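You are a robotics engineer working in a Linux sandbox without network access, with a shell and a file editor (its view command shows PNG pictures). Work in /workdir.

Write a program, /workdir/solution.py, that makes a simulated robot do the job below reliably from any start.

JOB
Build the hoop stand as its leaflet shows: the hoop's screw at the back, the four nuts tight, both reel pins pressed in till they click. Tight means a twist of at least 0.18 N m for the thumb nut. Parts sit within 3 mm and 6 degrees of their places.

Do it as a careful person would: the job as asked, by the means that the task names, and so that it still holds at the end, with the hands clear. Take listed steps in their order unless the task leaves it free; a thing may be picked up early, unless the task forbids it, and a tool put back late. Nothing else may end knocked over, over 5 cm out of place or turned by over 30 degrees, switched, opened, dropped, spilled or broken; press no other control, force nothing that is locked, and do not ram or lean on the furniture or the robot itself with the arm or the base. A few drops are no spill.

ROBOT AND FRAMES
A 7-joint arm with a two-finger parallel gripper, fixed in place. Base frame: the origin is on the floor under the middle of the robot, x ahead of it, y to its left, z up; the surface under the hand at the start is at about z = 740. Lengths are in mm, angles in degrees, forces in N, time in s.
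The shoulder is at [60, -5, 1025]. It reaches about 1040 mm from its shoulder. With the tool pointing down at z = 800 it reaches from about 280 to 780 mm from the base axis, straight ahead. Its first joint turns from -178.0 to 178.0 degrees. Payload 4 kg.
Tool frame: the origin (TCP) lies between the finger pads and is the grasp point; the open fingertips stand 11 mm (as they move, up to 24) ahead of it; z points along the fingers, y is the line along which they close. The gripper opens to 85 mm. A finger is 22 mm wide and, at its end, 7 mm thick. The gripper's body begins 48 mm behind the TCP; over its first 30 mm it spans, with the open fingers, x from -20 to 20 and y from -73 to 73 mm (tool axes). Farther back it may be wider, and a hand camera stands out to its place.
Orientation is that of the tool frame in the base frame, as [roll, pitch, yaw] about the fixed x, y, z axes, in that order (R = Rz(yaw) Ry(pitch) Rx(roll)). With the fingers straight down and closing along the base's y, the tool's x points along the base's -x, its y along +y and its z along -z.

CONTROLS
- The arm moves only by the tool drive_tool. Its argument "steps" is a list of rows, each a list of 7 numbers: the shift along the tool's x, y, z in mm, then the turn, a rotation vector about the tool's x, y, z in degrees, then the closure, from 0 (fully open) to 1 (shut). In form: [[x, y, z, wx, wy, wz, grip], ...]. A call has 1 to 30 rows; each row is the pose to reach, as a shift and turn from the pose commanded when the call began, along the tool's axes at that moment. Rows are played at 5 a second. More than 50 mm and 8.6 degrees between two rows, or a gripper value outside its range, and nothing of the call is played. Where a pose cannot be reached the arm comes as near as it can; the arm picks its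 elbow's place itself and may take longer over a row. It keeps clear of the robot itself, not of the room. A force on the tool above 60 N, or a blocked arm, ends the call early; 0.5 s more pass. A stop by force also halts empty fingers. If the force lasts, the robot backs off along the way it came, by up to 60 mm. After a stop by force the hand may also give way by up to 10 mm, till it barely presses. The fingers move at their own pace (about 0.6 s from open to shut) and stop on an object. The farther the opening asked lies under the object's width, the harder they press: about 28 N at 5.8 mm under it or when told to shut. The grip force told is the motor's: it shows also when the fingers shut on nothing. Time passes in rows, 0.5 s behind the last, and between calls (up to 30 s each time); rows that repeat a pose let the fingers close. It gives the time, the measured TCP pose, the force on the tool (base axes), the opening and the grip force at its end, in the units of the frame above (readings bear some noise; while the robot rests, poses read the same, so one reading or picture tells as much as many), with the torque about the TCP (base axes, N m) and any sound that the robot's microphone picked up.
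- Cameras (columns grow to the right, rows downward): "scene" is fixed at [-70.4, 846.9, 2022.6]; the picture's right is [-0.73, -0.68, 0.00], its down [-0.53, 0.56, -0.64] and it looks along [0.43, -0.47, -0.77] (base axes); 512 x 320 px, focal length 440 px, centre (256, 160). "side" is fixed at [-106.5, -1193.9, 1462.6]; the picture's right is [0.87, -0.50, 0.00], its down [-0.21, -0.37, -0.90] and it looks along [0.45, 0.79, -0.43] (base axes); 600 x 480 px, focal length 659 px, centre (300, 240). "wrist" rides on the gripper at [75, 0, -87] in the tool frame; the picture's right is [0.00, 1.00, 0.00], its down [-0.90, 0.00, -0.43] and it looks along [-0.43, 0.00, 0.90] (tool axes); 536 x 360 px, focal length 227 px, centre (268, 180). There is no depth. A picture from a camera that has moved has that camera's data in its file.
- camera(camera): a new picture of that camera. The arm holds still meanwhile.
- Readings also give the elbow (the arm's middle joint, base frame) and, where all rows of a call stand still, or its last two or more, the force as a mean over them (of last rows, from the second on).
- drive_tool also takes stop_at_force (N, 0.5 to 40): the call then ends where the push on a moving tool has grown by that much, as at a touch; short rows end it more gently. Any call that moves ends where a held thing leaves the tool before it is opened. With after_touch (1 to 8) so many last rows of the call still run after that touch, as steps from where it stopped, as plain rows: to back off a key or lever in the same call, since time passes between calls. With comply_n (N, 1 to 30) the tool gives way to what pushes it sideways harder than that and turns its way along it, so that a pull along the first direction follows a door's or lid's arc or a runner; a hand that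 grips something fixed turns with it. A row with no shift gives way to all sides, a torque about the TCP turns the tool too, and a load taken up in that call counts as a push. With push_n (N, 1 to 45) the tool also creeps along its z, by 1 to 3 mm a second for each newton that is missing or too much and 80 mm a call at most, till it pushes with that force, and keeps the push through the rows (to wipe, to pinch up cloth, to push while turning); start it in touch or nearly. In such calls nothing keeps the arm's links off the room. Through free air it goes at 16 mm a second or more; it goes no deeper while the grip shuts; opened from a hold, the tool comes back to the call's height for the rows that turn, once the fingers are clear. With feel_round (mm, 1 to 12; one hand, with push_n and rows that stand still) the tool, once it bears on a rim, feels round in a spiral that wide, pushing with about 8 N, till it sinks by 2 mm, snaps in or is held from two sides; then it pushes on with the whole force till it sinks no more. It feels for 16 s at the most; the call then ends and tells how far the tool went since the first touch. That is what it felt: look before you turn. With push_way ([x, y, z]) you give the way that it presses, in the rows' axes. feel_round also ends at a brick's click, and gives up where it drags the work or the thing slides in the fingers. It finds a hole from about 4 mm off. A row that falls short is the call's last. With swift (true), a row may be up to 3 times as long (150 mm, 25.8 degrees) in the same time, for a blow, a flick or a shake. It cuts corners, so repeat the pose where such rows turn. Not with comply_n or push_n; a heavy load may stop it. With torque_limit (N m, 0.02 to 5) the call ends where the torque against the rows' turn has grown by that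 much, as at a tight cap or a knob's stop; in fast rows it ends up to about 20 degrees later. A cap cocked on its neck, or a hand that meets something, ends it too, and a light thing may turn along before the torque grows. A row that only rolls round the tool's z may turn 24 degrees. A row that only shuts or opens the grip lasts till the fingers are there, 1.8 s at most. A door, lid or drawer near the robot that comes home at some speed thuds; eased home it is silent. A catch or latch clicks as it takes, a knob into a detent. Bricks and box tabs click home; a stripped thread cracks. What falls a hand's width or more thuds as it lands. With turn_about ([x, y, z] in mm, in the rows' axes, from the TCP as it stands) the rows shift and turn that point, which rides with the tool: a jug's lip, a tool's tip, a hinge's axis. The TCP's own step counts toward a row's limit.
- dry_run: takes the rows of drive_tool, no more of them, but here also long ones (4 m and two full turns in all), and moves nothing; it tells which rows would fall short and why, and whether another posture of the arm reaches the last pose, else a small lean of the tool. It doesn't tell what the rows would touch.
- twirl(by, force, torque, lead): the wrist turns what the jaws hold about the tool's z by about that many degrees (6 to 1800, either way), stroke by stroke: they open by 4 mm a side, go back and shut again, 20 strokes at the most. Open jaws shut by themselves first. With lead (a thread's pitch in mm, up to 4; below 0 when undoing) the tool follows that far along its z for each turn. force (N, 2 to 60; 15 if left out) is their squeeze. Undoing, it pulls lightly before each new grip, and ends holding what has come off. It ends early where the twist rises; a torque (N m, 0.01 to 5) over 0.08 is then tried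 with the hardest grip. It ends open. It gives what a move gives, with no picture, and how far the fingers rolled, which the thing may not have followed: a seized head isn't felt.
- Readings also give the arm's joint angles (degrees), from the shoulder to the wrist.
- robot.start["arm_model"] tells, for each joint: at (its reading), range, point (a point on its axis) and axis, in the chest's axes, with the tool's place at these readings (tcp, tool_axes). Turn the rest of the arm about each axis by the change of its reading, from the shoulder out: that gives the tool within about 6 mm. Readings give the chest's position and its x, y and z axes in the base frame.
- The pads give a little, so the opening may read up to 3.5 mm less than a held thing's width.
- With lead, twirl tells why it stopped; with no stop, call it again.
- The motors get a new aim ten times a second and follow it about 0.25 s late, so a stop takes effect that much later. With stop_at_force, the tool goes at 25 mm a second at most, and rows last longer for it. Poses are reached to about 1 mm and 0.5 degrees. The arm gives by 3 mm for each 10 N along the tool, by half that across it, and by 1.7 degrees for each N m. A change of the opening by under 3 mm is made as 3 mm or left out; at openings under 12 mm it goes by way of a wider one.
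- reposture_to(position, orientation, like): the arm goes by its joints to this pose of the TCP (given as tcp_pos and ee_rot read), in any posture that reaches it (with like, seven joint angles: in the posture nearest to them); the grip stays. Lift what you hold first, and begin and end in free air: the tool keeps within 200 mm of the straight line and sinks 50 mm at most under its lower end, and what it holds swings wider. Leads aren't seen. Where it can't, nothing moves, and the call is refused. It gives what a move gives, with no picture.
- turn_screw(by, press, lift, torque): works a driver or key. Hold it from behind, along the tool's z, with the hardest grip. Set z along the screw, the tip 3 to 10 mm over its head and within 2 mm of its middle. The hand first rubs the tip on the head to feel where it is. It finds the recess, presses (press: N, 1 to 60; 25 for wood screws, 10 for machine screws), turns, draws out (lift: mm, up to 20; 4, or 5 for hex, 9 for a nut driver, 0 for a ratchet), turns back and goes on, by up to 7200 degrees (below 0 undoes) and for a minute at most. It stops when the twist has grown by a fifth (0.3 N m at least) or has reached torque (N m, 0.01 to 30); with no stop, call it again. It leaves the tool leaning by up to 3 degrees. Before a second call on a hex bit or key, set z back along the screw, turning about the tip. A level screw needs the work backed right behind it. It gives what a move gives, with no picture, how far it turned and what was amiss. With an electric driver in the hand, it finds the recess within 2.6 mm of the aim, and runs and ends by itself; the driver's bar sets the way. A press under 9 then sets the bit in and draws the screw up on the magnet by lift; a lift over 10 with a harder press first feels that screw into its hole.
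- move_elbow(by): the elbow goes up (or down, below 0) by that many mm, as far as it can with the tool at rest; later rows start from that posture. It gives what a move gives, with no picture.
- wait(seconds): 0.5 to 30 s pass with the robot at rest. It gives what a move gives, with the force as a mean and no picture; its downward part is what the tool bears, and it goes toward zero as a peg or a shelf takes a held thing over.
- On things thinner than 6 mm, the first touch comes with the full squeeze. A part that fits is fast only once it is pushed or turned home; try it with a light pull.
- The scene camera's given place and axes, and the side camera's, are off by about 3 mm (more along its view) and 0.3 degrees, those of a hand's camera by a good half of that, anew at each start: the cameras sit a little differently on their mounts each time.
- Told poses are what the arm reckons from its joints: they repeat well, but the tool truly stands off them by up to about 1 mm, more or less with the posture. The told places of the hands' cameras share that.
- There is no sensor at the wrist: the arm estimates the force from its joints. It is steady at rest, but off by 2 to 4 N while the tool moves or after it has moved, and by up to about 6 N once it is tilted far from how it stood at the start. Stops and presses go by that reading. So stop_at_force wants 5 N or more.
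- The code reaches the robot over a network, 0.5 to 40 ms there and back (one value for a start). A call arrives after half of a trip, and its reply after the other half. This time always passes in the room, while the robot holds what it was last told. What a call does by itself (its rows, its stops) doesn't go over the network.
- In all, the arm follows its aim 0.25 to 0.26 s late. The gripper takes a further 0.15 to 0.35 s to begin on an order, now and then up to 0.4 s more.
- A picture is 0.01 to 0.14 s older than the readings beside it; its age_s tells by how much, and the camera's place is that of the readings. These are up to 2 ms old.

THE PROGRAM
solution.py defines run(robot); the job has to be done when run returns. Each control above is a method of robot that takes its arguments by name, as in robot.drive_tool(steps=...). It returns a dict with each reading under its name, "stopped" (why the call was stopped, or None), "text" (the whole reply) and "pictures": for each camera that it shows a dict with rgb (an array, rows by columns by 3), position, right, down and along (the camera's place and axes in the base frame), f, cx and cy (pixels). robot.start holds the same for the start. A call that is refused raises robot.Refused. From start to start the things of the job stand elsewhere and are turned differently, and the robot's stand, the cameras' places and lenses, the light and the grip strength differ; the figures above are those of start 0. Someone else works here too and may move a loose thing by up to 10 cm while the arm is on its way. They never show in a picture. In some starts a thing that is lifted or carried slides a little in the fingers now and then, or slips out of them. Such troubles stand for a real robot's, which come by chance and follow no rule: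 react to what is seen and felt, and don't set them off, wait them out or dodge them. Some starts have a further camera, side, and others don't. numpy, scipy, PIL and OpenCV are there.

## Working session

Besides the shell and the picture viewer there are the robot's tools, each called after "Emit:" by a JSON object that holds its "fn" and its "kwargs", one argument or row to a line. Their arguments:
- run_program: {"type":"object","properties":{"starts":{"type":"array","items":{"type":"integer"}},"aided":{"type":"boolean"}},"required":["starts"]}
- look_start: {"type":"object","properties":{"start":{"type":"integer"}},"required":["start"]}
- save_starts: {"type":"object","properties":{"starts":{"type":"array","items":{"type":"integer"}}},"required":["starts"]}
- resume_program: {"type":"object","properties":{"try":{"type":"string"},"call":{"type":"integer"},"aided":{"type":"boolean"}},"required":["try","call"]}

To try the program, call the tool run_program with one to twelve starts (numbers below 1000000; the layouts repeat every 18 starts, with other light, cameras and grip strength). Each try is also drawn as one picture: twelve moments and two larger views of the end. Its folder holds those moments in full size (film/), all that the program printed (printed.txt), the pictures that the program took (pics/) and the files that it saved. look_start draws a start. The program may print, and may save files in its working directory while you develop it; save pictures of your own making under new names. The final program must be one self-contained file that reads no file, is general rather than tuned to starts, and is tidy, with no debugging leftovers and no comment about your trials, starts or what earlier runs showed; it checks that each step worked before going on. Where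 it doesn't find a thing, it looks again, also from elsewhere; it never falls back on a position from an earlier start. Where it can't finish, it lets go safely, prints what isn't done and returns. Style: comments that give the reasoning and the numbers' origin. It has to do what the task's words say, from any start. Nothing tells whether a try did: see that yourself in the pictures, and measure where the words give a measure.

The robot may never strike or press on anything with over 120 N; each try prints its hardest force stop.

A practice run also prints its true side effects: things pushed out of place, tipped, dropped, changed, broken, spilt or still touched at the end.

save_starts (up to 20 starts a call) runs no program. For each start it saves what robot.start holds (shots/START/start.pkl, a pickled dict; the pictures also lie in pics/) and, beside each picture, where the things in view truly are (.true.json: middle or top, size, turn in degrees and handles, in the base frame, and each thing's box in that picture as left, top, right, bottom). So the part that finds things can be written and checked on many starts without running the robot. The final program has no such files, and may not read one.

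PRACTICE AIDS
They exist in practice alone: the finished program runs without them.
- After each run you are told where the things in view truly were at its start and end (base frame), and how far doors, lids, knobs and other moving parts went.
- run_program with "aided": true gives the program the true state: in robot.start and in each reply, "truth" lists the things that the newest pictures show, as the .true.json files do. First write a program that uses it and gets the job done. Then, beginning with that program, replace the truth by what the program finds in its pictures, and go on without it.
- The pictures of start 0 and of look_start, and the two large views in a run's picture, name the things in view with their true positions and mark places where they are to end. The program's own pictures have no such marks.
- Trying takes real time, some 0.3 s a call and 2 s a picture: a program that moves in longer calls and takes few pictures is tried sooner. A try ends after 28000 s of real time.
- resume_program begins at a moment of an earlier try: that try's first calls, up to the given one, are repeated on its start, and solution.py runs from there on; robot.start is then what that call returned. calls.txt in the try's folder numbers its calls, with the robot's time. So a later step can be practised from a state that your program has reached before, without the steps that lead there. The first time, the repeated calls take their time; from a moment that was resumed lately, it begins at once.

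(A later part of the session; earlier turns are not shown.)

```bash
cd /workdir; cat src/a_geom.py src/a_zdev.py src/b_parts.py
```

```text
"""Builds the hoop stand in the order of its leaflet.

The hand camera surveys the table and keeps a model of every thing on it. Each part is gripped
where that model leaves room, measured again in the fingers over its place, and lowered by feel.
Lengths are in mm, angles in degrees, forces in N.
"""
import contextlib
import functools
import itertools

import cv2
import numpy as np
from scipy.ndimage import map_coordinates
from scipy.spatial.transform import Rotation

TABLE = 740.0
UP = np.array([0.0, 0.0, 1.0])


class Trouble(Exception):
    """A step went wrong; it is worth a fresh look and another try."""


class Impasse(Exception):
    """The job cannot go on."""


# ---------------------------------------------------------------- geometry

def rot(vector):
    """Rotation matrix of a rotation vector."""
    return cv2.Rodrigues(np.radians(np.asarray(vector, float)))[0]


def rotvec(matrix):
    return Rotation.from_matrix(matrix).as_rotvec(degrees=True)


def wrap(angle, period=360.0):
    return (angle + period / 2) % period - period / 2


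def heading(angle):
    angle = np.radians(angle)
    return np.stack([np.cos(angle), np.sin(angle), 0 * angle], -1)


def bearing(vector):
    return float(np.degrees(np.arctan2(vector[1], vector[0])))


def apart(a, b):
    """Distance between two places as seen from above."""
    return float(np.hypot(a[0] - b[0], a[1] - b[1]))


class Pose:
    """A rigid frame: origin p, and axes in the columns of R."""

    def __init__(self, p, R=None):
        self.p = np.array(p, float)
        self.R = np.eye(3) if R is None else np.array(R, float)

    @staticmethod
    def flat(x, y, z, yaw=0.0):
        return Pose([x, y, z], rot([0, 0, yaw]))

    def __call__(self, points):
        return np.asarray(points, float) @ self.R.T + self.p

    def __matmul__(self, other):
        return Pose(self(other.p), self.R @ other.R)

    def inverse(self):
        return Pose(-self.R.T @ self.p, self.R.T)

    def shifted(self, by):
        return Pose(self.p + by, self.R)

    def stepped(self, step):
        """This frame after a shift and a turn (six numbers) along its own axes."""
        return self @ Pose(step[:3], rot(step[3:]))

    def step_to(self, other):
        between = self.inverse() @ other
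        return np.r_[between.p, rotvec(between.R)]

    def gap(self, other):
        """Distance and angle to another frame."""
        step = self.step_to(other)
        return np.linalg.norm(step[:3]), np.linalg.norm(step[3:])

    @property
    def yaw(self):
        return bearing(self.R[:, 0])

    @property
    def lean(self):
        """Angle between the frame's z and the vertical."""
        return float(np.degrees(np.arccos(np.clip(self.R[2, 2], -1, 1))))

    @property
    def lying(self):
        return 45 < self.lean < 135
import sys, pickle, time  #DEV
LOG = [sys.stdout]  #DEV
CLOCK = [0.0]  #DEV
def fmt(x):  #DEV
    if isinstance(x, Pose): return '<%.1f %.1f %.1f y%.1f l%.1f>' % (*x.p, x.yaw, x.lean)  #DEV
    if isinstance(x, np.ndarray): return '[' + ' '.join('%.2f' % v for v in x.ravel()) + ']'  #DEV
    if isinstance(x, (float, np.floating)): return '%.2f' % x  #DEV
    return str(x)  #DEV
def note(*x):  #DEV
    if LOG[0]: print('%.0f' % CLOCK[0], *map(fmt, x), file=LOG[0], flush=True)  #DEV
MERITS = []  #DEV
PICTURES, CALLS, SNAPS, SKIP = [0], [0], {}, set()  #DEV
def trace(control, arguments, reply):  #DEV
    CLOCK[0] = reply['time']; CALLS[0] += 1  #DEV
    options = {k: v for k, v in arguments.items() if k != 'steps'}  #DEV
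    if control != 'wait': note('      .', CALLS[0], control[:5], len(arguments.get('steps', '')), options or '', reply['tcp_pos'], reply['ee_rot'], 'F', reply['wrist_force'], 'w', reply['grip_width'], 'j3,7', reply['joint angles'][2], reply['joint angles'][6], (reply['stopped'] or '')[:70], reply.get('heard') or '', reply.get('fingers rolled', ''))  #DEV
def snapshot(job):  #DEV
    SNAPS[PICTURES[0]] = dict(tcp=(job.arm.pose.p, job.arm.pose.R), w=job.arm.width, mount=job.world.mount, mat=job.world.mat, held=job.held and job.held.kind.name, hold=job.held and (job.grip.hold.p, job.grip.hold.R),  #DEV
        things=[(t.kind.name, t.pose.p, t.pose.R, t.lost, t.place is not None) for t in job.world.things])  #DEV
    if LOG[0] not in (None, sys.stdout): pickle.dump(SNAPS, open('snaps.pkl', 'wb'))  #DEV


# ---------------------------------------------------------------- shapes of the parts

class Solid:
    """An upright prism in a part's frame: round, perhaps with a bore, or oblong with these half sides."""

    def __init__(self, colour, low, high, radius=0.0, bore=0.0, half=None, at=(0, 0)):
        self.colour, self.low, self.high, self.radius, self.bore = colour, low, high, radius, bore
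        self.half, self.at = half, np.r_[at, 0.0]
        if half is None:
            self.outward = heading(np.linspace(0, 360, max(24, int(1.6 * radius)), endpoint=False))
            self.rim = self.corners = self.at + radius * self.outward
            self.inner = self.at + bore * self.outward
            if bore:
                self.rim, self.outward = np.vstack([self.rim, self.inner]), np.vstack([self.outward, -self.outward])
        else:
            sides = [(angle, along) for angle in (0, 90, 180, 270)
                     for length in [half[angle % 180 == 0]] for along in np.linspace(-length, length, int(length / 2) + 4)[1:-1]]
            angles, along = np.array(sides).T
            self.outward = heading(angles)
            self.rim = self.at + self.outward * np.r_[half, 0] + heading(angles + 90) * along[:, None]
            self.corners = self.at + np.array([[1, 1, 0], [-1, 1, 0], [-1, -1, 0], [1, -1, 0]]) * np.r_[half, 0]

    def distance(self, points):
        """From each point to the surface; below zero inside."""
        x, y, z = np.moveaxis(points - self.at, -1, 0)
        gaps = [np.maximum(self.low - z, z - self.high)]
        if self.half is not None:
            gaps += [np.abs(x) - self.half[0], np.abs(y) - self.half[1]]
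        else:
            r = np.hypot(x, y)
            gaps.append(np.maximum(r - self.radius, self.bore - r) if self.bore else r - self.radius)
        return np.linalg.norm(np.maximum(gaps, 0), axis=0) + np.minimum(np.max(gaps, 0), 0)

    def ends(self, plan):
        return np.array([plan + self.low * UP, plan + self.high * UP])

    def outline(self, eye):
        """Rows of (point, way out of the material, way along the edge) on the outline seen from eye.

        An edge belongs to the outline where just one of its two faces is turned to the eye.
        """
        facing = ((eye - self.rim) * self.outward).sum(1) > 0
        rows = []
        for z, side in ((self.high, 1), (self.low, -1)):
            rim = np.stack([self.rim + z * UP, self.outward + side * UP, np.cross(UP, self.outward)], 1)
            rows += list(rim[facing != (side * (eye[2] - z) > 0)])
        if self.half is None and apart(eye, self.at) > self.radius:
            spread = np.degrees(np.arccos(self.radius / apart(eye, self.at)))
            for way in heading(bearing(eye - self.at) + np.array([spread, -spread])):
                rows += [[self.at + self.radius * way + z * UP, way, UP] for z in np.arange(self.low + 2, self.high - 1, 2.5)]
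        return np.reshape(rows, (-1, 3, 3))


class Kind:
    """A kind of thing: its solids, the mouths (x, y, z, radius) of its holes, and how it is handled.

    period: the turn about its z after which it looks the same, 0 if it is round. mark: a colour
    that tells it from others. grip: width and height of the place to pinch, and the height under
    which the fingertips may not go. wall: for a ring, the radius of that place and its bearings.
    tilt: how far the hand may lean when it puts the part in. lying: its pose on its side.
    reversible: either end may be its foot.
    """

    def __init__(self, name, solids, holes=(), count=1, period=0, mark=None, grip=None, wall=None,
                 tilt=0, lying=None, reversible=False):
        self.name, self.solids, self.count, self.period, self.mark = name, solids, count, period, mark
        self.grip, self.wall, self.tilt, self.lying, self.reversible = grip, wall, tilt, lying, reversible
        self.holes = [Solid(None, z, z, radius, at=(x, y)) for x, y, z, radius in holes]
        self.colours = sorted({solid.colour for solid in solids if solid.colour})
        self.colour, self.dyed = "+".join(self.colours), mark in ("green", "purple", "red")
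        self.height = max(solid.high for solid in solids if solid.colour)
        self.middle = UP * self.height / 2
        self.inverted = Pose(self.height * UP, rot([180, 0, 0]))
        self.points = np.vstack([end for solid in solids for end in solid.ends(solid.corners)])
        self.size = np.linalg.norm(self.points - self.middle, axis=1).max()
        # Random points in its body and in the air 3 to 8 from it. sign: a colour, and where it shows and doesn't.
        self.cloud = np.random.default_rng(0).uniform(self.points.min(0) - 8, self.points.max(0) + 8, (30000, 3))
        self.core = self.inside(self.colours)
        self.sign = self.colour, self.core, self.cloud[np.abs(self.distance(self.cloud) - 5.5) < 2.5][:120]

    def distance(self, points, colours=None):
        return np.min([solid.distance(points) for solid in self.solids if colours is None or solid.colour in colours], 0)

    def inside(self, colours):
        return self.cloud[self.distance(self.cloud, colours) < 0][:100]

    def contains(self, points):
        """Whether each point is in its body and not in line with one of its holes."""
        return np.all([self.distance(points, self.colours) < 0]
                      + [np.hypot(*(points - hole.at).T[:2]) > hole.radius for hole in self.holes], 0)

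    def ground(self, pose):
        """Height of its lowest point in this pose."""
        return pose(self.points)[:, 2].min()

    def raised(self, pose):
        """Whether it rests on something as high as the base, and so is not seen against the mat."""
        return self.ground(pose) > TABLE + 15


def on_side(height, radius, slope=0.0):
    """A round part lying along x with its foot ahead, the axis sloping down from the foot."""
    R = rot([0, -90 - slope, 0])
    return Pose(UP * radius - R[:, 2] * height, R)


def ring(name, colour, bore, hole, wall, rim=()):
    solids = [Solid(colour, 0, 9, 74, bore), *rim] + [Solid(colour, 0, 9, 14, at=lug) for lug in LUGS]
    return Kind(name, solids, [(*lug, 9, hole) for lug in LUGS], period=90, grip=(74 - bore, 4, 2), tilt=3,
                wall=(wall, [side + off for side in (0, 90, 180, 270) for off in (0, -14, 14)]))


def reel(colour):
    solids = [Solid("wood", 0, 4, 16), Solid(colour, 4, 38, 15.5), Solid("wood", 38, 42, 16)]
    return Kind(colour + " reel", solids, [(0, 0, 42, 3.8), (0, 0, 0, 3.8)], mark=colour, grip=(32, 30, 8), tilt=21,
                lying=on_side(21, 16), reversible=True)


# The kit's sizes, measured in close pictures. In the base's frame x runs toward the reels and y
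# to the back; its board stands on feet. The rods are 6 thick; they are given as 10 so that no
# point of the hand misses them.
LUGS = [(60, 60), (-60, -60), (-60, 60), (60, -60)]
MIDDLE = np.array([-40, 0])
RODS = MIDDLE + LUGS
BACK_HOLE, MIDDLE_HOLE, RECESS = (100, 62), (100, 8), (100, -56)

# The leaflet is known by its foot, at y = 0; it leans back by 29 degrees, here as six steps.
LEAFLET = Kind("leaflet", [Solid("other", 0, 2, half=(210, 30), at=(0, 30))]
               + [Solid(None, 0, 45 * k + 45, half=(210, 120 - 12.5 * k), at=(0, 120 + 12.5 * k)) for k in range(6)],
               period=360)
BASE = Kind("base", [Solid("wood", 2, 22, half=(135, 95))] + [Solid(None, 22, 123, 5, at=rod) for rod in RODS],
            [(*BACK_HOLE, 22, 3.1), (*MIDDLE_HOLE, 22, 3.1), (*RECESS, 22, 22.7)], period=180)
BLOCK = Kind("pin block", [Solid("wood", 0, 20, half=(50, 25))], [(-25, 0, 20, 3.6), (25, 0, 20, 3.6)], period=180,
             grip=(50, 10, 6))
SEAT = ring("seat ring", "cream", 55.5, 3.55, 64.75, [Solid("cream", 0, 13, 74, 68.4)])
CLAMP = ring("clamp ring", "teal", 58.5, 3.65, 66.25)
HOOP = Kind("hoop", [Solid("wood", 0, 16, 66, 62), Solid("wood", 2, 16, 62, 58), Solid("cream", 1, 2, 58),
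                     Solid("brass", 6.5, 14.5, half=(3, 6), at=(-7, 72)), Solid("brass", 6.5, 14.5, half=(3, 6), at=(7, 72)),
                     Solid("brass", 8.5, 12.5, half=(4.2, 3.4), at=(16, 73))], period=360, mark="brass",
            grip=(8, 10, 6), wall=(62, range(135, 406, 15)), tilt=11)
HOOP.sign = "cream", HOOP.inside(["cream"]), HOOP.inside(["wood"])  # its rim is lost against the board, its cloth is not
HOOP_SCREW = np.vstack([solid.at + 0.7 * (solid.rim - solid.at) + 12 * UP for solid in HOOP.solids if solid.colour == "brass"])
PILLAR = Kind("pillar", [Solid("wood", 0, 55, 11.7)], [(0, 0, 55, 3.45), (0, 0, 0, 3.45)], count=4,
              grip=(24, 44, 8), tilt=11, lying=on_side(27.5, 12), reversible=True)
NUT = Kind("thumb nut", [Solid("brass", 0, 4.6, 7), Solid("brass", 4.6, 14, 12.1)], [(0, 0, 14, 3.1), (0, 0, 0, 3.1)],
           count=4, grip=(25, 9, 3), tilt=3, lying=on_side(7, 12.1))
PIN = Kind("reel pin", [Solid("cream", 0, 10, 3), Solid("cream", 10, 20, 9), Solid("cream", 20, 70, 3)], count=2,
           grip=(6, 48, 22), tilt=50, lying=on_side(20, 9, 7))
GREEN, PURPLE = reel("green"), reel("purple")
CUSHION = Kind("pincushion", [Solid("wood", 0, 22, 22)]
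               + [Solid("red", 22, 22 + z, 21 * np.sqrt(1 - (z / 18) ** 2)) for z in (3, 7, 11, 14, 16.5)],
               mark="red", grip=(44, 20, 13), tilt=21, lying=on_side(11, 22))

# Large things are looked for first, so that their pixels cannot be taken for small ones.
KINDS = [BASE, LEAFLET, HOOP, SEAT, CLAMP, BLOCK, CUSHION, GREEN, PURPLE, PILLAR, NUT, PIN]
```

```bash
cd /workdir; cat src/c_view.py
```

```text
# ---------------------------------------------------------------- pictures

# Colours as (log R/G, log B/G) less those of the green mat, which takes out the light's cast
# and the exposure: middle and spread of each, measured on the parts.
COLOURS = {
    "mat": ((0.0, 0.0), (0.06, 0.06)),
    "cream": ((0.2, 0.02), (0.05, 0.07)),
    "wood": ((0.41, -0.25), (0.11, 0.11)),
    "teal": ((-0.5, 0.09), (0.2, 0.08)),
    "green": ((-0.24, -0.28), (0.12, 0.11)),
    "purple": ((0.66, 0.58), (0.25, 0.22)),
    "red": ((0.85, 0.01), (0.22, 0.09)),
    "brass": ((0.39, -0.85), (0.16, 0.2)),
}

# The left finger's outline in the hand camera's picture at four openings, from the knuckle over
# the tip (eighth point) and down the pad's near edge; then the palm's.
FINGER_OUTLINES = {
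    0: [32, 360, 186, 255, 202, 252, 232, 255, 238, 243, 247, 208, 257, 199, 267, 199, 267, 240, 265, 285, 260, 360],
    25: [20, 360, 150, 255, 166, 252, 195, 255, 206, 243, 222, 208, 233, 199, 244, 199, 234, 240, 233, 285, 233, 360],
    51: [5, 360, 112, 263, 128, 259, 158, 261, 175, 247, 196, 212, 208, 202, 220, 202, 200, 246, 200, 295, 207, 360],
    85: [-60, 360, 40, 286, 60, 283, 92, 283, 120, 267, 156, 223, 169, 212, 183, 212, 147, 266, 150, 308, 168, 360],
}
PALM_OUTLINE = [(165, 360), (205, 326), (268, 326), (268, 360)]


def hand_mask(shape, opening, holding):
    """1 where the hand camera sees past the hand, with 4 px to spare for the camera's seat."""
    finger = np.array([np.interp(opening, list(FINGER_OUTLINES), column)
                       for column in zip(*FINGER_OUTLINES.values())]).reshape(-1, 2)
    pad = np.vstack([finger[7:], finger[:6:-1] + [(20, 0), (20, 40), (18, 44), (9, 34)]])
    mask = np.ones(shape, np.uint8)
    for outline in [finger, PALM_OUTLINE] + ([] if holding else [pad]):
        cv2.fillPoly(mask, [np.int32(outline)], 0)
    return cv2.erode(mask & mask[:, ::-1], np.ones((9, 9), np.uint8)).astype(np.float32)


def mat_tone(views):
    """Tone of the mat: the commonest pale green in these pictures."""
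    tones = np.vstack([view.tone[view.clear > 0][::5] for view in views])
    green = -tones[:, 0] - tones[:, 1]
    tones = tones[(green > 0.14) & (green < 0.5) & (tones[:, 2] > 4.2)]
    if len(tones) < 500:
        raise Impasse("the green mat is not in sight")
    counts, reds, blues = np.histogram2d(tones[:, 0], tones[:, 1], 100, [[-0.6, 0.4]] * 2)
    red, blue = np.unravel_index(cv2.GaussianBlur(counts, (0, 0), 1.5).argmax(), counts.shape)
    return np.median(tones[np.abs(tones[:, :2] - [reds[red], blues[blue]]).max(1) < 0.06], 0)


class View:
    """A picture with its camera's place and a map of each colour; `opening` is for the hand camera."""

    def __init__(self, picture, opening=None, holding=False):
        axes = np.array([picture[key] for key in ("right", "down", "along")], float).T
        self.camera = self.told = Pose(picture["position"], Rotation.from_matrix(axes).as_matrix())
        self.f = picture["f"]
        self.centre = np.array([picture["cx"], picture["cy"]]) - 0.5
        self.rgb = picture["rgb"].astype(np.float32)
        self.shape = self.rgb.shape[:2]
        self.clear = np.ones(self.shape, np.float32) if opening is None else hand_mask(self.shape, opening, holding)
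        # log R/G, log B/G and log brightness; the 6 keeps black from blowing up.
        level = np.log(cv2.GaussianBlur(self.rgb, (0, 0), 0.7) + 6)
        self.tone = np.dstack([level[..., 0] - level[..., 1], level[..., 2] - level[..., 1], level.mean(2)])
        self.maps = {}

    def sort_colours(self, mat):
        tone = self.tone - mat
        misfit = np.array([(((tone[..., :2] - np.float32(middle)) / np.float32(spread)) ** 2).sum(2)
                           for middle, spread in COLOURS.values()])
        best = np.where(misfit.min(0) < 9, misfit.argmin(0), -1)
        self.maps = {name: (best == i).astype(np.float32) for i, name in enumerate(COLOURS)}
        self.maps["cream"] *= tone[..., 2] > -0.6
        self.maps["other"] = 1 - self.maps["mat"]

    def colour(self, name):
        """1 where this colour is the likeliest, 0 elsewhere. Names may be joined by '+'."""
        if name not in self.maps:
            self.maps[name] = np.max([self.maps[key] for key in name.split("+")], 0)
        return self.maps[name]

    def paler(self, region):
        """1 where the picture is over 15 % brighter than most of the region's pixels round about."""
        level = self.tone[..., 2]
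        filled = np.where(region > 0, level, np.median(level[region > 0]))
        return np.float32(level > cv2.medianBlur(np.uint8(40 * filled + 0.5), 81) / 40 + 0.14)

    def project(self, points, camera=None):
        camera = camera or self.camera
        local = (np.asarray(points, float) - camera.p) @ camera.R
        return np.clip(self.centre + self.f * local[..., :2] / np.maximum(local[..., 2:], 1.0), -9999, 9999)

    def plane(self, corner, step, z):
        """Homography from the cells of a level grid at height z to pixels."""
        lens = np.array([[self.f, 0, self.centre[0]], [0, self.f, self.centre[1]], [0, 0, 1]])
        return lens @ self.camera.R.T @ np.column_stack([[step, 0, 0], [0, step, 0], np.r_[corner, z] - self.camera.p])

    def silhouette(self, kind, pose, colour=None):
        """1 on the pixels that the thing covers, or its solids of one colour do."""
        mask = np.zeros(self.shape, np.uint8)
        for solid in kind.solids:
            if colour in (None, solid.colour):
                outlines = [cv2.convexHull(np.float32(self.project(pose(solid.ends(solid.corners))).reshape(-1, 2)))]
                if solid.bore:
                    mouths = np.float32(self.project(pose(solid.ends(solid.inner))))
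                    through = cv2.intersectConvexConvex(*map(cv2.convexHull, mouths))[1]
                    if through is not None and np.abs(through).max() < 1e4:
                        outlines.append(through)
                cv2.fillPoly(mask, [np.int32(outline * 16) for outline in outlines], 1, shift=4)
        return mask

    def sight(self, kind, pose):
        """The share of the thing's outline that is in the picture and not behind the hand."""
        return float(sample(self.clear, self.project(pose(kind.points))[None]).mean())


def sample(image, pixels, method=cv2.INTER_LINEAR):
    """Values of an image at a two-dimensional array of pixels; 0 outside it."""
    pixels = pixels.astype(np.float32)
    return cv2.remap(image, pixels[..., 0], pixels[..., 1], method)


# ---------------------------------------------------------------- fitting outlines

def find_edges(view, camera, kind, pose, window, lenient):
    """Looks for each point of a thing's outline and holes within `window` px of where it should be.

    Returns the points that are in sight, their normals in the picture, the pixels at which the
    edge was found, and whether it was. An outline has the solid's colour on its inner side only
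    (if lenient, a strong edge may have it on both); a hole is darker than the face round it.
    """
    eye = pose.inverse()(camera.p)
    groups = [(colour, np.vstack([solid.outline(eye) for solid in kind.solids if solid.colour == colour]))
              for colour in kind.colours]
    groups += [(None, np.stack([hole.rim + hole.high * UP, -hole.outward, np.cross(UP, hole.outward)], 1))
               for hole in kind.holes if (eye[2] - hole.high) * (1 if hole.high else -1) > 0.4 * apart(eye, hole.at)]
    # Profiles across the edge run in quarter pixels; `gap` samples (1.75 px) is clear of the blur.
    gap = 7
    offsets = np.arange(-int(4 * window) - gap, int(4 * window) + gap + 1) / 4
    results = []
    for colour, rows in groups:
        points, outward, along = rows.swapaxes(0, 1)
        pixels = view.project(pose(points), camera)
        tangent = view.project(pose(points + 0.1 * along), camera) - pixels
        normal = tangent[:, ::-1] * [1, -1] / (np.linalg.norm(tangent, axis=1)[:, None] + 1e-9)
        normal *= np.sign(((view.project(pose(points + 0.1 * outward), camera) - pixels) * normal).sum(1))[:, None]
        grid = pixels[:, None] + offsets[None, :, None] * normal[:, None]
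        seen = sample(view.clear, grid).min(1) > 0.99
        profile = cv2.GaussianBlur(sample(view.rgb, grid, cv2.INTER_CUBIC), (0, 1), 2.0, sigmaY=1e-3)
        slope = np.gradient(profile, axis=1)[:, gap:-gap] * 4
        if colour is None:
            strength, gate = np.maximum(-slope.sum(2) / np.sqrt(3), 0), 1.0
        else:
            change = profile[:, 2 * gap:] - profile[:, :-2 * gap]
            strength = np.maximum((slope * change).sum(2) / (np.linalg.norm(change, axis=2) + 1e-6), 0)
            own = sample(view.colour(colour), grid)
            gate = own[:, :-2 * gap] * (1 - (0.6 if lenient else 1.0) * own[:, 2 * gap:])
            seen &= sample(view.silhouette(kind, pose, colour), (view.project(pose(points)) + 1.7 * normal)[None])[0] == 0
            if kind.dyed:  # its dyed and its wooden solids hide each other's rims
                rays = (eye - points) / np.linalg.norm(eye - points, axis=1)[:, None]
                seen &= kind.distance(points + rays * np.arange(2, 50, 3)[:, None, None]).min(0) > -0.4
        peak = np.zeros(strength.shape, bool)
        peak[:, 1:-1] = (strength[:, 1:-1] >= strength[:, :-2]) & (strength[:, 1:-1] > strength[:, 2:])
        merit = strength * gate * peak * np.exp(-0.5 * (offsets[gap:-gap] / window) ** 2)
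        best, index = np.clip(merit.argmax(1), 1, merit.shape[1] - 2), np.arange(len(points))
        left, middle, right = (strength[index, best + k] for k in (-1, 0, 1))
        offset = offsets[gap + best] + np.clip((right - left) / (4 * middle - 2 * left - 2 * right + 1e-6), -1, 1) / 4
        found = merit[index, best] > 2.0
        results.append((points[seen], normal[seen], (pixels + offset[:, None] * normal)[seen], found[seen]))
    return [np.concatenate(column) for column in zip(*results)]


def turn_to_screw(views, pose):
    """The hoop's pose, turned to where the brass of its screw shows; as it was if that is hidden or agrees.

    This is good to 2 degrees. Edges are finer, but may take one of the screw's two lugs for the other.
    """
    within = 180 if len(views) > 1 else 30  # in a single picture, a nut in the background could pass for it
    turns = np.arange(-within, within + 0.1, 0.5)
    points = pose([Pose.flat(0, 0, 0, turn)(HOOP_SCREW) for turn in turns])
    brass = np.sum([sample(view.colour("brass") * view.clear, view.project(points)).mean(1) for view in views], 0)
    brass = cv2.GaussianBlur(brass[None], (0, 0), 3)[0]
    turn = turns[brass.argmax()]
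    return pose @ Pose.flat(0, 0, 0, turn) if brass.max() > 0.3 and abs(turn) > 2.5 else pose


def turn_over_if_inverted(view, pose):
    """The pose of a nut that stands on one of its ends, by a close picture from above.

    Along a spoke its flat top varies by under 10 % in brightness, the cone round its neck by 30 %.
    """
    upright = Pose(pose(NUT.middle) - NUT.middle)
    spokes = [radius * heading(np.arange(0, 360, 10)) + NUT.height * UP for radius in (5.5, 7, 8.5, 10)]
    brightness = sample(view.tone, view.project(upright(spokes)))[..., 2]
    return upright @ NUT.inverted if np.median(np.ptp(brightness, axis=0)) > 0.18 else upright


class Fit:
    """A thing's pose, the share and the count of its edge points in sight that agree with it."""

    def __init__(self, pose, share=0.0, count=0, mount=None):
        self.pose, self.share, self.count, self.mount = pose, share, count, mount


def fit_edges(views, kind, pose, leeway, windows=(4, 2.5, 1.5, 1.5), frame=None, lenient=False, calibrate=False):
    """Moves a thing until its edges lie on those in the pictures.

    leeway: how far the pose may be off along and about the axes of `frame`, by default level axes
    at the thing's middle. With calibrate, the camera's seat on the hand is fitted as well; its
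    leeway is what the task gives for it.
    """
    if not views:
        return Fit(pose)
    if kind is HOOP:
        pose = turn_to_screw(views, pose)
    frame = frame or Pose(pose(kind.middle))
    inside = frame.inverse() @ pose
    leeway = np.r_[leeway, np.array([1.8, 1.8, 3.0, 0.2, 0.2, 0.2]) * calibrate]
    free = np.flatnonzero(leeway)
    state = np.zeros(12)

    def placed(state):
        return (frame.stepped(state[:6]) @ inside,
                [view.told.stepped(state[6:]) if calibrate else view.camera for view in views])

    def misses(state):
        now, cameras = placed(state)
        return np.concatenate([((view.project(now(points), camera) - pixels) * normal).sum(1)
                               for view, camera, (points, normal, pixels, _) in zip(views, cameras, marks)])

    for window in windows:
        now, cameras = placed(state)
        marks = [find_edges(view, camera, kind, now, window, lenient) for view, camera in zip(views, cameras)]
        found = np.concatenate([mark[3] for mark in marks])
        if found.sum() < 8:
            return Fit(pose)
        for softness in (window, window / 2, window / 4):
            miss = misses(state)
            slopes = np.array([(misses(state + 0.01 * np.eye(12)[i]) - miss) / 0.01 for i in free]).T
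            # Neighbouring points share their errors, so each counts as if it were 0.7 px off.
            weight = found / (1 + (miss / softness) ** 2) ** 2 / 0.7 ** 2
            normal = slopes.T @ (weight[:, None] * slopes) + np.diag(leeway[free] ** -2.0)
            state[free] -= np.linalg.solve(normal, slopes.T @ (weight * miss) + state[free] / leeway[free] ** 2)
    good = found & (np.abs(misses(state)) < 0.8)
    return Fit(placed(state)[0], float(good.mean()), int(good.sum()), state[6:])
```

```bash
cd /workdir; cat src/d_world.py
```

```text
# ---------------------------------------------------------------- the things on the table

STEP = 2.5  # cell of the plans of the table; about a pixel of a survey picture
HALF_TURN = Pose.flat(0, 0, 0, 180)
PLAIN, CLEAR = 0.4, 0.55  # merits of a find: true ones come to 0.55 to 0.95, chance likenesses seldom to 0.5


class Thing:
    """One thing on the table. A lost one keeps its last pose, so that the hand still avoids it.

    place: its pose in the base's frame once it is built in. failures: tool poses in which a grip on it failed.
    faint: a search has found it where a single look had missed it, so such a miss proves nothing.
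    """

    def __init__(self, kind, pose):
        self.kind, self.pose, self.lost, self.place, self.failures = kind, pose, False, None, []
        self.faint = False

    @property
    def middle(self):
        return self.pose(self.kind.middle)


class Chart:
    """Pictures laid over each other on level planes: they agree only where a surface really is."""

    def __init__(self, views, corner, size):
        self.views, self.corner, self.size = views, np.array(corner, float), size
        x, y = np.meshgrid(corner[0] + STEP * np.arange(size[0]), corner[1] + STEP * np.arange(size[1]))
        self.weights = [np.float32(300 ** 2 / ((x - eye[0]) ** 2 + (y - eye[1]) ** 2 + (TABLE - eye[2]) ** 2))
                        for eye in (view.camera.p for view in views)]
        self.unexplained = [view.clear.copy() for view in views]

    def explain(self, thing):
        """Sets aside the pixels that a known thing accounts for."""
        for view, unexplained in zip(self.views, self.unexplained):
            if thing.kind is LEAFLET:
                covered = view.silhouette(LEAFLET, thing.pose)
            else:
                covered = view.silhouette(thing.kind, thing.pose) * view.colour(thing.kind.colour)
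            explained = cv2.dilate(covered, np.ones((5, 5), np.uint8))
            if thing.kind is BASE and covered.any():  # a wooden part that fell on it is paler than the board
                explained *= 1 - view.paler(covered)
            unexplained *= 1 - explained

    def layer(self, colour, z):
        """For each cell at height z, the share of the pictures that show this colour there.

        A picture in which a known thing is in the way counts a quarter.
        """
        total = 0
        for view, weight, unexplained in zip(self.views, self.weights, self.unexplained):
            votes = np.dstack([view.colour(colour) * unexplained, 0.75 * unexplained + 0.25 * view.clear])
            total = total + weight[..., None] * cv2.warpPerspective(
                votes, view.plane(self.corner, STEP, z), self.size, flags=cv2.INTER_LINEAR | cv2.WARP_INVERSE_MAP)
        return total[..., 0] / (total[..., 1] + 0.01)

    def candidates(self, kind, rest, allowed):
        """The best few poses like `rest`, shifted and turned on the table, with their scores.

        A pose scores by the thing's colour within its cross-sections and by the lack of it round them.
        """
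        lying = rest.lying
        levels = [rest(kind.middle)[2]] if lying or kind.height < 30 else [rest.p[2] + 4, rest.p[2] + kind.height - 4]
        if kind in (PIN, HOOP) and not lying:
            levels = [rest.p[2] + (17 if kind is PIN else 2)]  # the collar, the cloth
        layers = [self.layer(kind.colour, z) for z in levels]
        if kind.mark:  # from above, a reel's floss shows only near its foot
            marks = np.maximum(*(self.layer(kind.mark, rest(kind.middle)[2] - share * kind.height) for share in (0, 0.3)))
        reach = int((kind.size + 12) / STEP)
        cells = np.stack(np.meshgrid(*[STEP * np.arange(-reach, reach + 1)] * 2, [0.0]), -1)[:, :, 0]
        period = (180 if kind.reversible else 360) if lying else kind.period
        yaws = np.arange(0, max(period, 1), 5 if kind.size > 60 else 10)
        if kind is LEAFLET:  # it faces the robot
            yaws = yaws[heading(yaws + 90)[:, :2] @ (self.corner + STEP * np.array(self.size) / 2) > 0]
        best, turns = np.zeros(allowed.shape, np.float32), np.zeros(allowed.shape)
        for yaw in yaws:
            into = (Pose.flat(0, 0, 0, yaw) @ rest).inverse()
            score = 0
            for z, layer in zip(levels, layers):
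                depth = kind.distance(into(cells + z * UP), kind.colours)
                inside, outside = depth < 0.5, (depth < 10) & (kind.distance(into(cells + z * UP)) > 2.5)
                kernel = inside / inside.sum() - outside / outside.sum()
                score = score + cv2.filter2D(layer, -1, kernel, borderType=cv2.BORDER_CONSTANT) / len(levels)
            if kind.mark:
                inside = np.min([kind.distance(into(cells + z * UP), [kind.mark])
                                 for z in rest(kind.middle)[2] + np.array([0, 5])], 0) < 1
                marked = cv2.filter2D(marks, -1, inside / inside.sum(), borderType=cv2.BORDER_CONSTANT)
                score = score * np.minimum(marked / 0.1, 1) + 0.1 * marked
            turns[score > best] = yaw
            best = np.maximum(best, score)
        best *= allowed
        for _ in range(3):
            row, column = np.unravel_index(best.argmax(), best.shape)
            if best[row, column] > 0.2:
                yield best[row, column], Pose.flat(*(self.corner + STEP * np.array([column, row])), 0, turns[row, column]) @ rest
            cv2.circle(best, (int(column), int(row)), int(0.6 * kind.size / STEP), 0, -1)

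    def guesses(self, kind):
        """Like candidates, but at any height and lean, for a thing that has fallen onto others.

        Random poses through the cells that show its colour are scored; the best are varied less and less.
        """
        def seen(volume, points, places, turns):
            points = (points - kind.middle) @ turns.swapaxes(1, 2) + places[:, None]
            return map_coordinates(volume, ((points - origin) / cell).T[::-1], order=1).mean(0)

        def score(places, turns):
            fit = seen(whole, core, places, turns) - 0.7 * seen(whole, halo, places, turns)
            if kind.dyed:
                fit *= np.minimum(seen(marks, kind.inside([kind.mark]), places, turns) / 0.1, 1)
            return fit * (turns[:, 2, 2] > (0.3 if kind.wall else -2))

        colour, core, halo = kind.sign
        dice, origin, cell = np.random.default_rng(0), np.r_[self.corner, TABLE], STEP * np.array([1, 1, 2])
        whole, marks = (name and np.array([self.layer(name, TABLE + cell[2] * k) for k in range(32)]) for name in (colour, kind.mark))
        cells = origin + cell * np.argwhere(whole > 0.7)[:, ::-1]
        if not len(cells):
            return
        turns = Rotation.random(12000, dice).as_matrix()
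        places = dice.choice(cells, len(turns)) - np.einsum("nij,nj->ni", turns, dice.choice(core, len(turns)) - kind.middle)
        best = np.argsort(-score(places, turns))[:40]
        for spread in np.geomspace(12, 1, 14):
            places, turns = np.repeat(places[best], 30, 0), np.repeat(turns[best], 30, 0)
            steps = dice.normal(0, spread, (len(places), 6)) * (np.arange(len(places)) % 30 > 0)[:, None]
            places, turns = places + 0.6 * steps[:, :3], Rotation.from_rotvec(steps[:, 3:] / kind.size).as_matrix() @ turns
            scores = score(places, turns)
            best = scores.reshape(-1, 30).argmax(1) + np.arange(0, len(scores), 30)
        for k in sorted(best, key=lambda k: -scores[k])[:6]:
            if scores[k] > 0.2:
                yield scores[k], Pose(places[k], turns[k]) @ Pose(-kind.middle)


class World:
    """The table and what stands on it, kept up to date from the hand camera's pictures.

    mirages: poses at which the jaws were shut on a thing and found nothing.
    """

    def __init__(self, views):
        self.things, self.mirages, self.mount, self.mat = [], [], np.zeros(6), mat_tone(views)
        for view in views:
            self.adopt(view)
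        # The table is the hull of the largest patch of mat within the arm's reach.
        chart = Chart(views, (-700, -1200), (800, 960))
        mat = cv2.morphologyEx(np.uint8(chart.layer("mat", TABLE) > 0.4), cv2.MORPH_OPEN, np.ones((5, 5), np.uint8))
        patches = cv2.findContours(mat, cv2.RETR_EXTERNAL, cv2.CHAIN_APPROX_SIMPLE)[0]
        if not patches:
            raise Impasse("the table is not in sight")
        hull = cv2.convexHull(max(patches, key=cv2.contourArea))
        left, top, *size = cv2.boundingRect(hull)
        self.corner, self.size = chart.corner + STEP * np.array([left - 2, top - 2]), (size[0] + 4, size[1] + 4)
        self.table = cv2.fillPoly(np.zeros(self.size[::-1], np.uint8), [hull - [left - 2, top - 2]], 1)

    @property
    def centre(self):
        return self.corner + STEP * np.mean(np.nonzero(self.table), 1)[::-1]

    def adopt(self, view):
        view.camera = view.told.stepped(self.mount)
        view.sort_colours(self.mat)
        return view

    def all(self, kind):
        return [thing for thing in self.things if thing.kind is kind]

    @property
    def base(self):
        return self.all(BASE)[0]

    def missing(self):
        return [kind for kind in KINDS if sum(not thing.lost for thing in self.all(kind)) < kind.count]

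    def move(self, thing, pose):
        """Gives a thing its new pose; the parts that are built in go along with the base."""
        thing.pose, thing.lost = pose, False
        for part in self.things:
            if thing.kind is BASE and part.place is not None:
                part.pose = pose @ part.place

    def distances(self, points, skip=None):
        """For each solid that comes near, its distance from each of the points."""
        low, high = points.min(0) - 30, points.max(0) + 30
        for thing in self.things:
            if thing is not skip and np.linalg.norm(np.clip(thing.middle, low, high) - thing.middle) < thing.kind.size:
                local = thing.pose.inverse()(points)
                yield from (solid.distance(local) for solid in thing.kind.solids)

    def rests(self, kind, fallen):
        """The ways in which a loose thing may rest, each with the cells in which it may. A fallen one may lie on the stand."""
        def top_of(thing):
            plan = (thing.pose(thing.kind.solids[0].corners)[:, :2] - self.corner) / STEP
            return cv2.fillPoly(np.zeros_like(self.table), [np.int32(plan)], 1)

        grounds = [(TABLE, self.table)]
        if fallen:
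            grounds.append((TABLE + BASE.height, top_of(self.base)))
            grounds += [(hoop.pose.p[2] + 2, top_of(hoop)) for hoop in self.all(HOOP) if hoop.place and kind.lying]
            sockets = np.zeros_like(self.table)
            for seat in seats():  # it may have dropped right into a place for its kind
                if seat.kind is kind:
                    cv2.circle(sockets, np.int32((self.base.pose(seat.pose.p)[:2] - self.corner) / STEP + 0.5).tolist(), 2, 1, -1)
                    height = seat.pose.p[2]
            yield Pose((TABLE + height) * UP), sockets
        if kind is PIN:
            yield from ((Pose((TABLE + 10) * UP), top_of(block)) for block in self.all(BLOCK))
        for z, cells in grounds:
            if kind is not PIN:
                yield Pose(z * UP), cells
            if kind.lying:
                yield kind.lying.shifted(z * UP), cells
            if kind is NUT:
                yield kind.inverted.shifted(z * UP), cells

    @staticmethod
    def measure(views, kind, pose, free):
        """Fits a resting thing in the four pictures that show it best; if free, its height and lean too."""
        views = sorted((view for view in views if view.sight(kind, pose) > 0.3),
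                       key=lambda view: np.linalg.norm(view.camera.p - pose.p) / view.sight(kind, pose))[:4]
        leeway = [5, 5, 5 * free, 6 * free, 6 * free, 6 * bool(free or kind.period or pose.lying)]
        return fit_edges(views, kind, pose, leeway, (8, 4, 2, 1.5), lenient=free or kind.raised(pose))

    def search(self, views, kinds=KINDS, fallen=None, bar=PLAIN):
        """Looks in these pictures for every missing thing of these kinds; for those of the `fallen` kind in any pose."""
        chart = Chart(views, self.corner, self.size)
        inland = cv2.erode(self.table, np.ones((11, 11), np.uint8))  # a strip of pale floor would pass for a pin
        for view, unexplained in zip(views, chart.unexplained):
            unexplained *= cv2.warpPerspective(inland, view.plane(self.corner, STEP, TABLE), view.shape[::-1])
        for thing in self.things:
            if not thing.lost:
                chart.explain(thing)
        for kind in kinds:
            while kind in self.missing():
                found = [self.judge(views, kind, score, pose) for rest, cells in self.rests(kind, kind is fallen)
                         for score, pose in chart.candidates(kind, rest, cells)]
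                if kind is fallen:
                    found += [self.judge(views, kind, score, pose, free=True) for score, pose in chart.guesses(kind)]
                merit, pose = max(found, key=lambda pair: pair[0], default=(0, None))
                note('found', kind.name, [round(float(m), 2) for m, _ in found], pose); MERITS.append((kind.name, [round(float(m), 2) for m, p in found if p is pose or apart(p.p, pose.p) < 15]))  #DEV
                if merit < bar:
                    break
                if len(self.all(kind)) < kind.count:
                    self.things.append(Thing(kind, pose))
                    thing = self.things[-1]
                else:
                    thing = min((old for old in self.all(kind) if old.lost), key=lambda old: apart(old.pose.p, pose.p))
                    thing.faint = len(views) > 1 and apart(thing.middle, pose(kind.middle)) < 4
                self.move(thing, pose)
                chart.explain(thing)

    def judge(self, views, kind, score, pose, free=False):
        """Merit and exact pose of a candidate."""
        if kind is LEAFLET:
            return score, pose
        if kind is BASE and self.all(BASE) and self.base.pose.gap(pose)[1] > 90:
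            pose = pose @ HALF_TURN
        fit = self.measure(views, kind, pose, free)
        if free:  # a fit from far off gets only part of the way
            fit = self.measure(views, kind, fit.pose, free)
        middle, core = fit.pose(kind.middle), fit.pose(kind.core)
        if any(other.kind.contains(other.pose.inverse()(core)).mean() > 0.2 for other in self.things if not other.lost):
            return 0.0, pose
        # Only pins are laid out on their sides; anything else is taken as fallen on clear evidence alone.
        doubt = 0.8 if free else 0.9 if pose.lean > 45 and kind is not PIN else 1.0
        doubt *= 1.25 if kind.dyed else 1.0  # nothing else has its colour
        doubt *= 0.75 ** sum(apart(middle, mirage(kind.middle)) < 12 and abs(fit.pose.R[:, 2] @ mirage.R[:, 2]) > 0.98
                             for mirage in self.mirages)
        return np.sqrt(score * fit.share) * doubt, fit.pose

    def refit(self, view, thing):
        """Measures a thing again in one close picture; False if its edges aren't there."""
        kind, pose = thing.kind, thing.pose
        turn, lenient = 6.0 if kind.period or pose.lying else 0.0, thing.place is None and kind.raised(pose)
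        fit = fit_edges([view], kind, pose, [1.5, 1.5, 0, 0, 0, turn / 4], (3, 2, 1.5), lenient=lenient)
        wide = fit_edges([view], kind, pose, [5, 5, 0, 0, 0, turn], (10, 5, 2.5, 1.5), lenient=lenient)
        if wide.count > 1.15 * fit.count:  # a wider search must do clearly better
            fit = wide
        note('  refit', kind.name, fit.share, fit.count, fit.pose.p - pose.p, wrap(fit.pose.yaw - pose.yaw))  #DEV
        good = fit.count >= 12 and fit.share > (0.3 if kind is BASE else 0.45)
        if good:
            self.move(thing, fit.pose)
        return good

    def notice_losses(self, view, sure=()):
        """Marks as lost the loose things that have left bare mat behind."""
        for thing in self.things:
            kind = thing.kind
            if not (thing.lost or thing in sure or kind is LEAFLET) and thing.place is None and view.sight(kind, thing.pose) > 0.6:
                covered = np.max([view.silhouette(kind, thing.pose, colour) for colour in kind.colours], 0)
                covered = cv2.erode(covered, np.ones((3, 3), np.uint8)) * view.clear
                bare = (covered * view.colour("mat")).sum() / max(covered.sum(), 1)
                thing.lost = covered.sum() > 100 and bare > (0.08 if kind is BASE else 0.5)
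                if thing.lost: note('lost', kind.name, thing.pose, bare)  #DEV

    def review(self, view, target, held):
        """Brings the near things up to date from one picture. The target is lost unless its edges are found."""
        def near(thing):
            if thing.kind is BASE:
                return apart(thing.middle, view.camera.p) < 250
            return (thing.place is None and thing.kind is not LEAFLET and view.sight(thing.kind, thing.pose) > 0.5
                    and np.linalg.norm(thing.middle - view.camera.p) < 250 + thing.kind.size)

        sure = [thing for thing in self.things if thing is held
                or not thing.lost and (thing is target or near(thing)) and self.refit(view, thing)]
        self.notice_losses(view, sure)
        if target and target not in sure:
            target.lost = target.lost or not target.faint
        elif target and target.kind is NUT and target.place is None and abs(wrap(target.pose.lean, 180)) < 10:
            target.pose = turn_over_if_inverted(view, target.pose)
        kinds = [kind for kind in self.missing() if kind is not LEAFLET]
        if kinds:
            self.search([view], kinds, bar=CLEAR)

    def calibrate(self, views):
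        """Finds the camera's seat on the hand from pictures of the base with the hand turned several ways.

        These close pictures also tell, by the holes, which way round the base stands.
        """
        fit = max((fit_edges(views, BASE, pose, [3, 3, 0.5, 0, 0, 1], (6, 3, 2, 1.5), calibrate=True)
                   for pose in (self.base.pose, self.base.pose @ HALF_TURN)), key=lambda way: way.count)
        note('calibrate', fit.pose, fit.share, fit.mount)  #DEV
        if fit.share > 0.4:
            self.mount = fit.mount
            self.move(self.base, Pose([*fit.pose.p[:2], TABLE], fit.pose.R))
        return fit.share > 0.4
```

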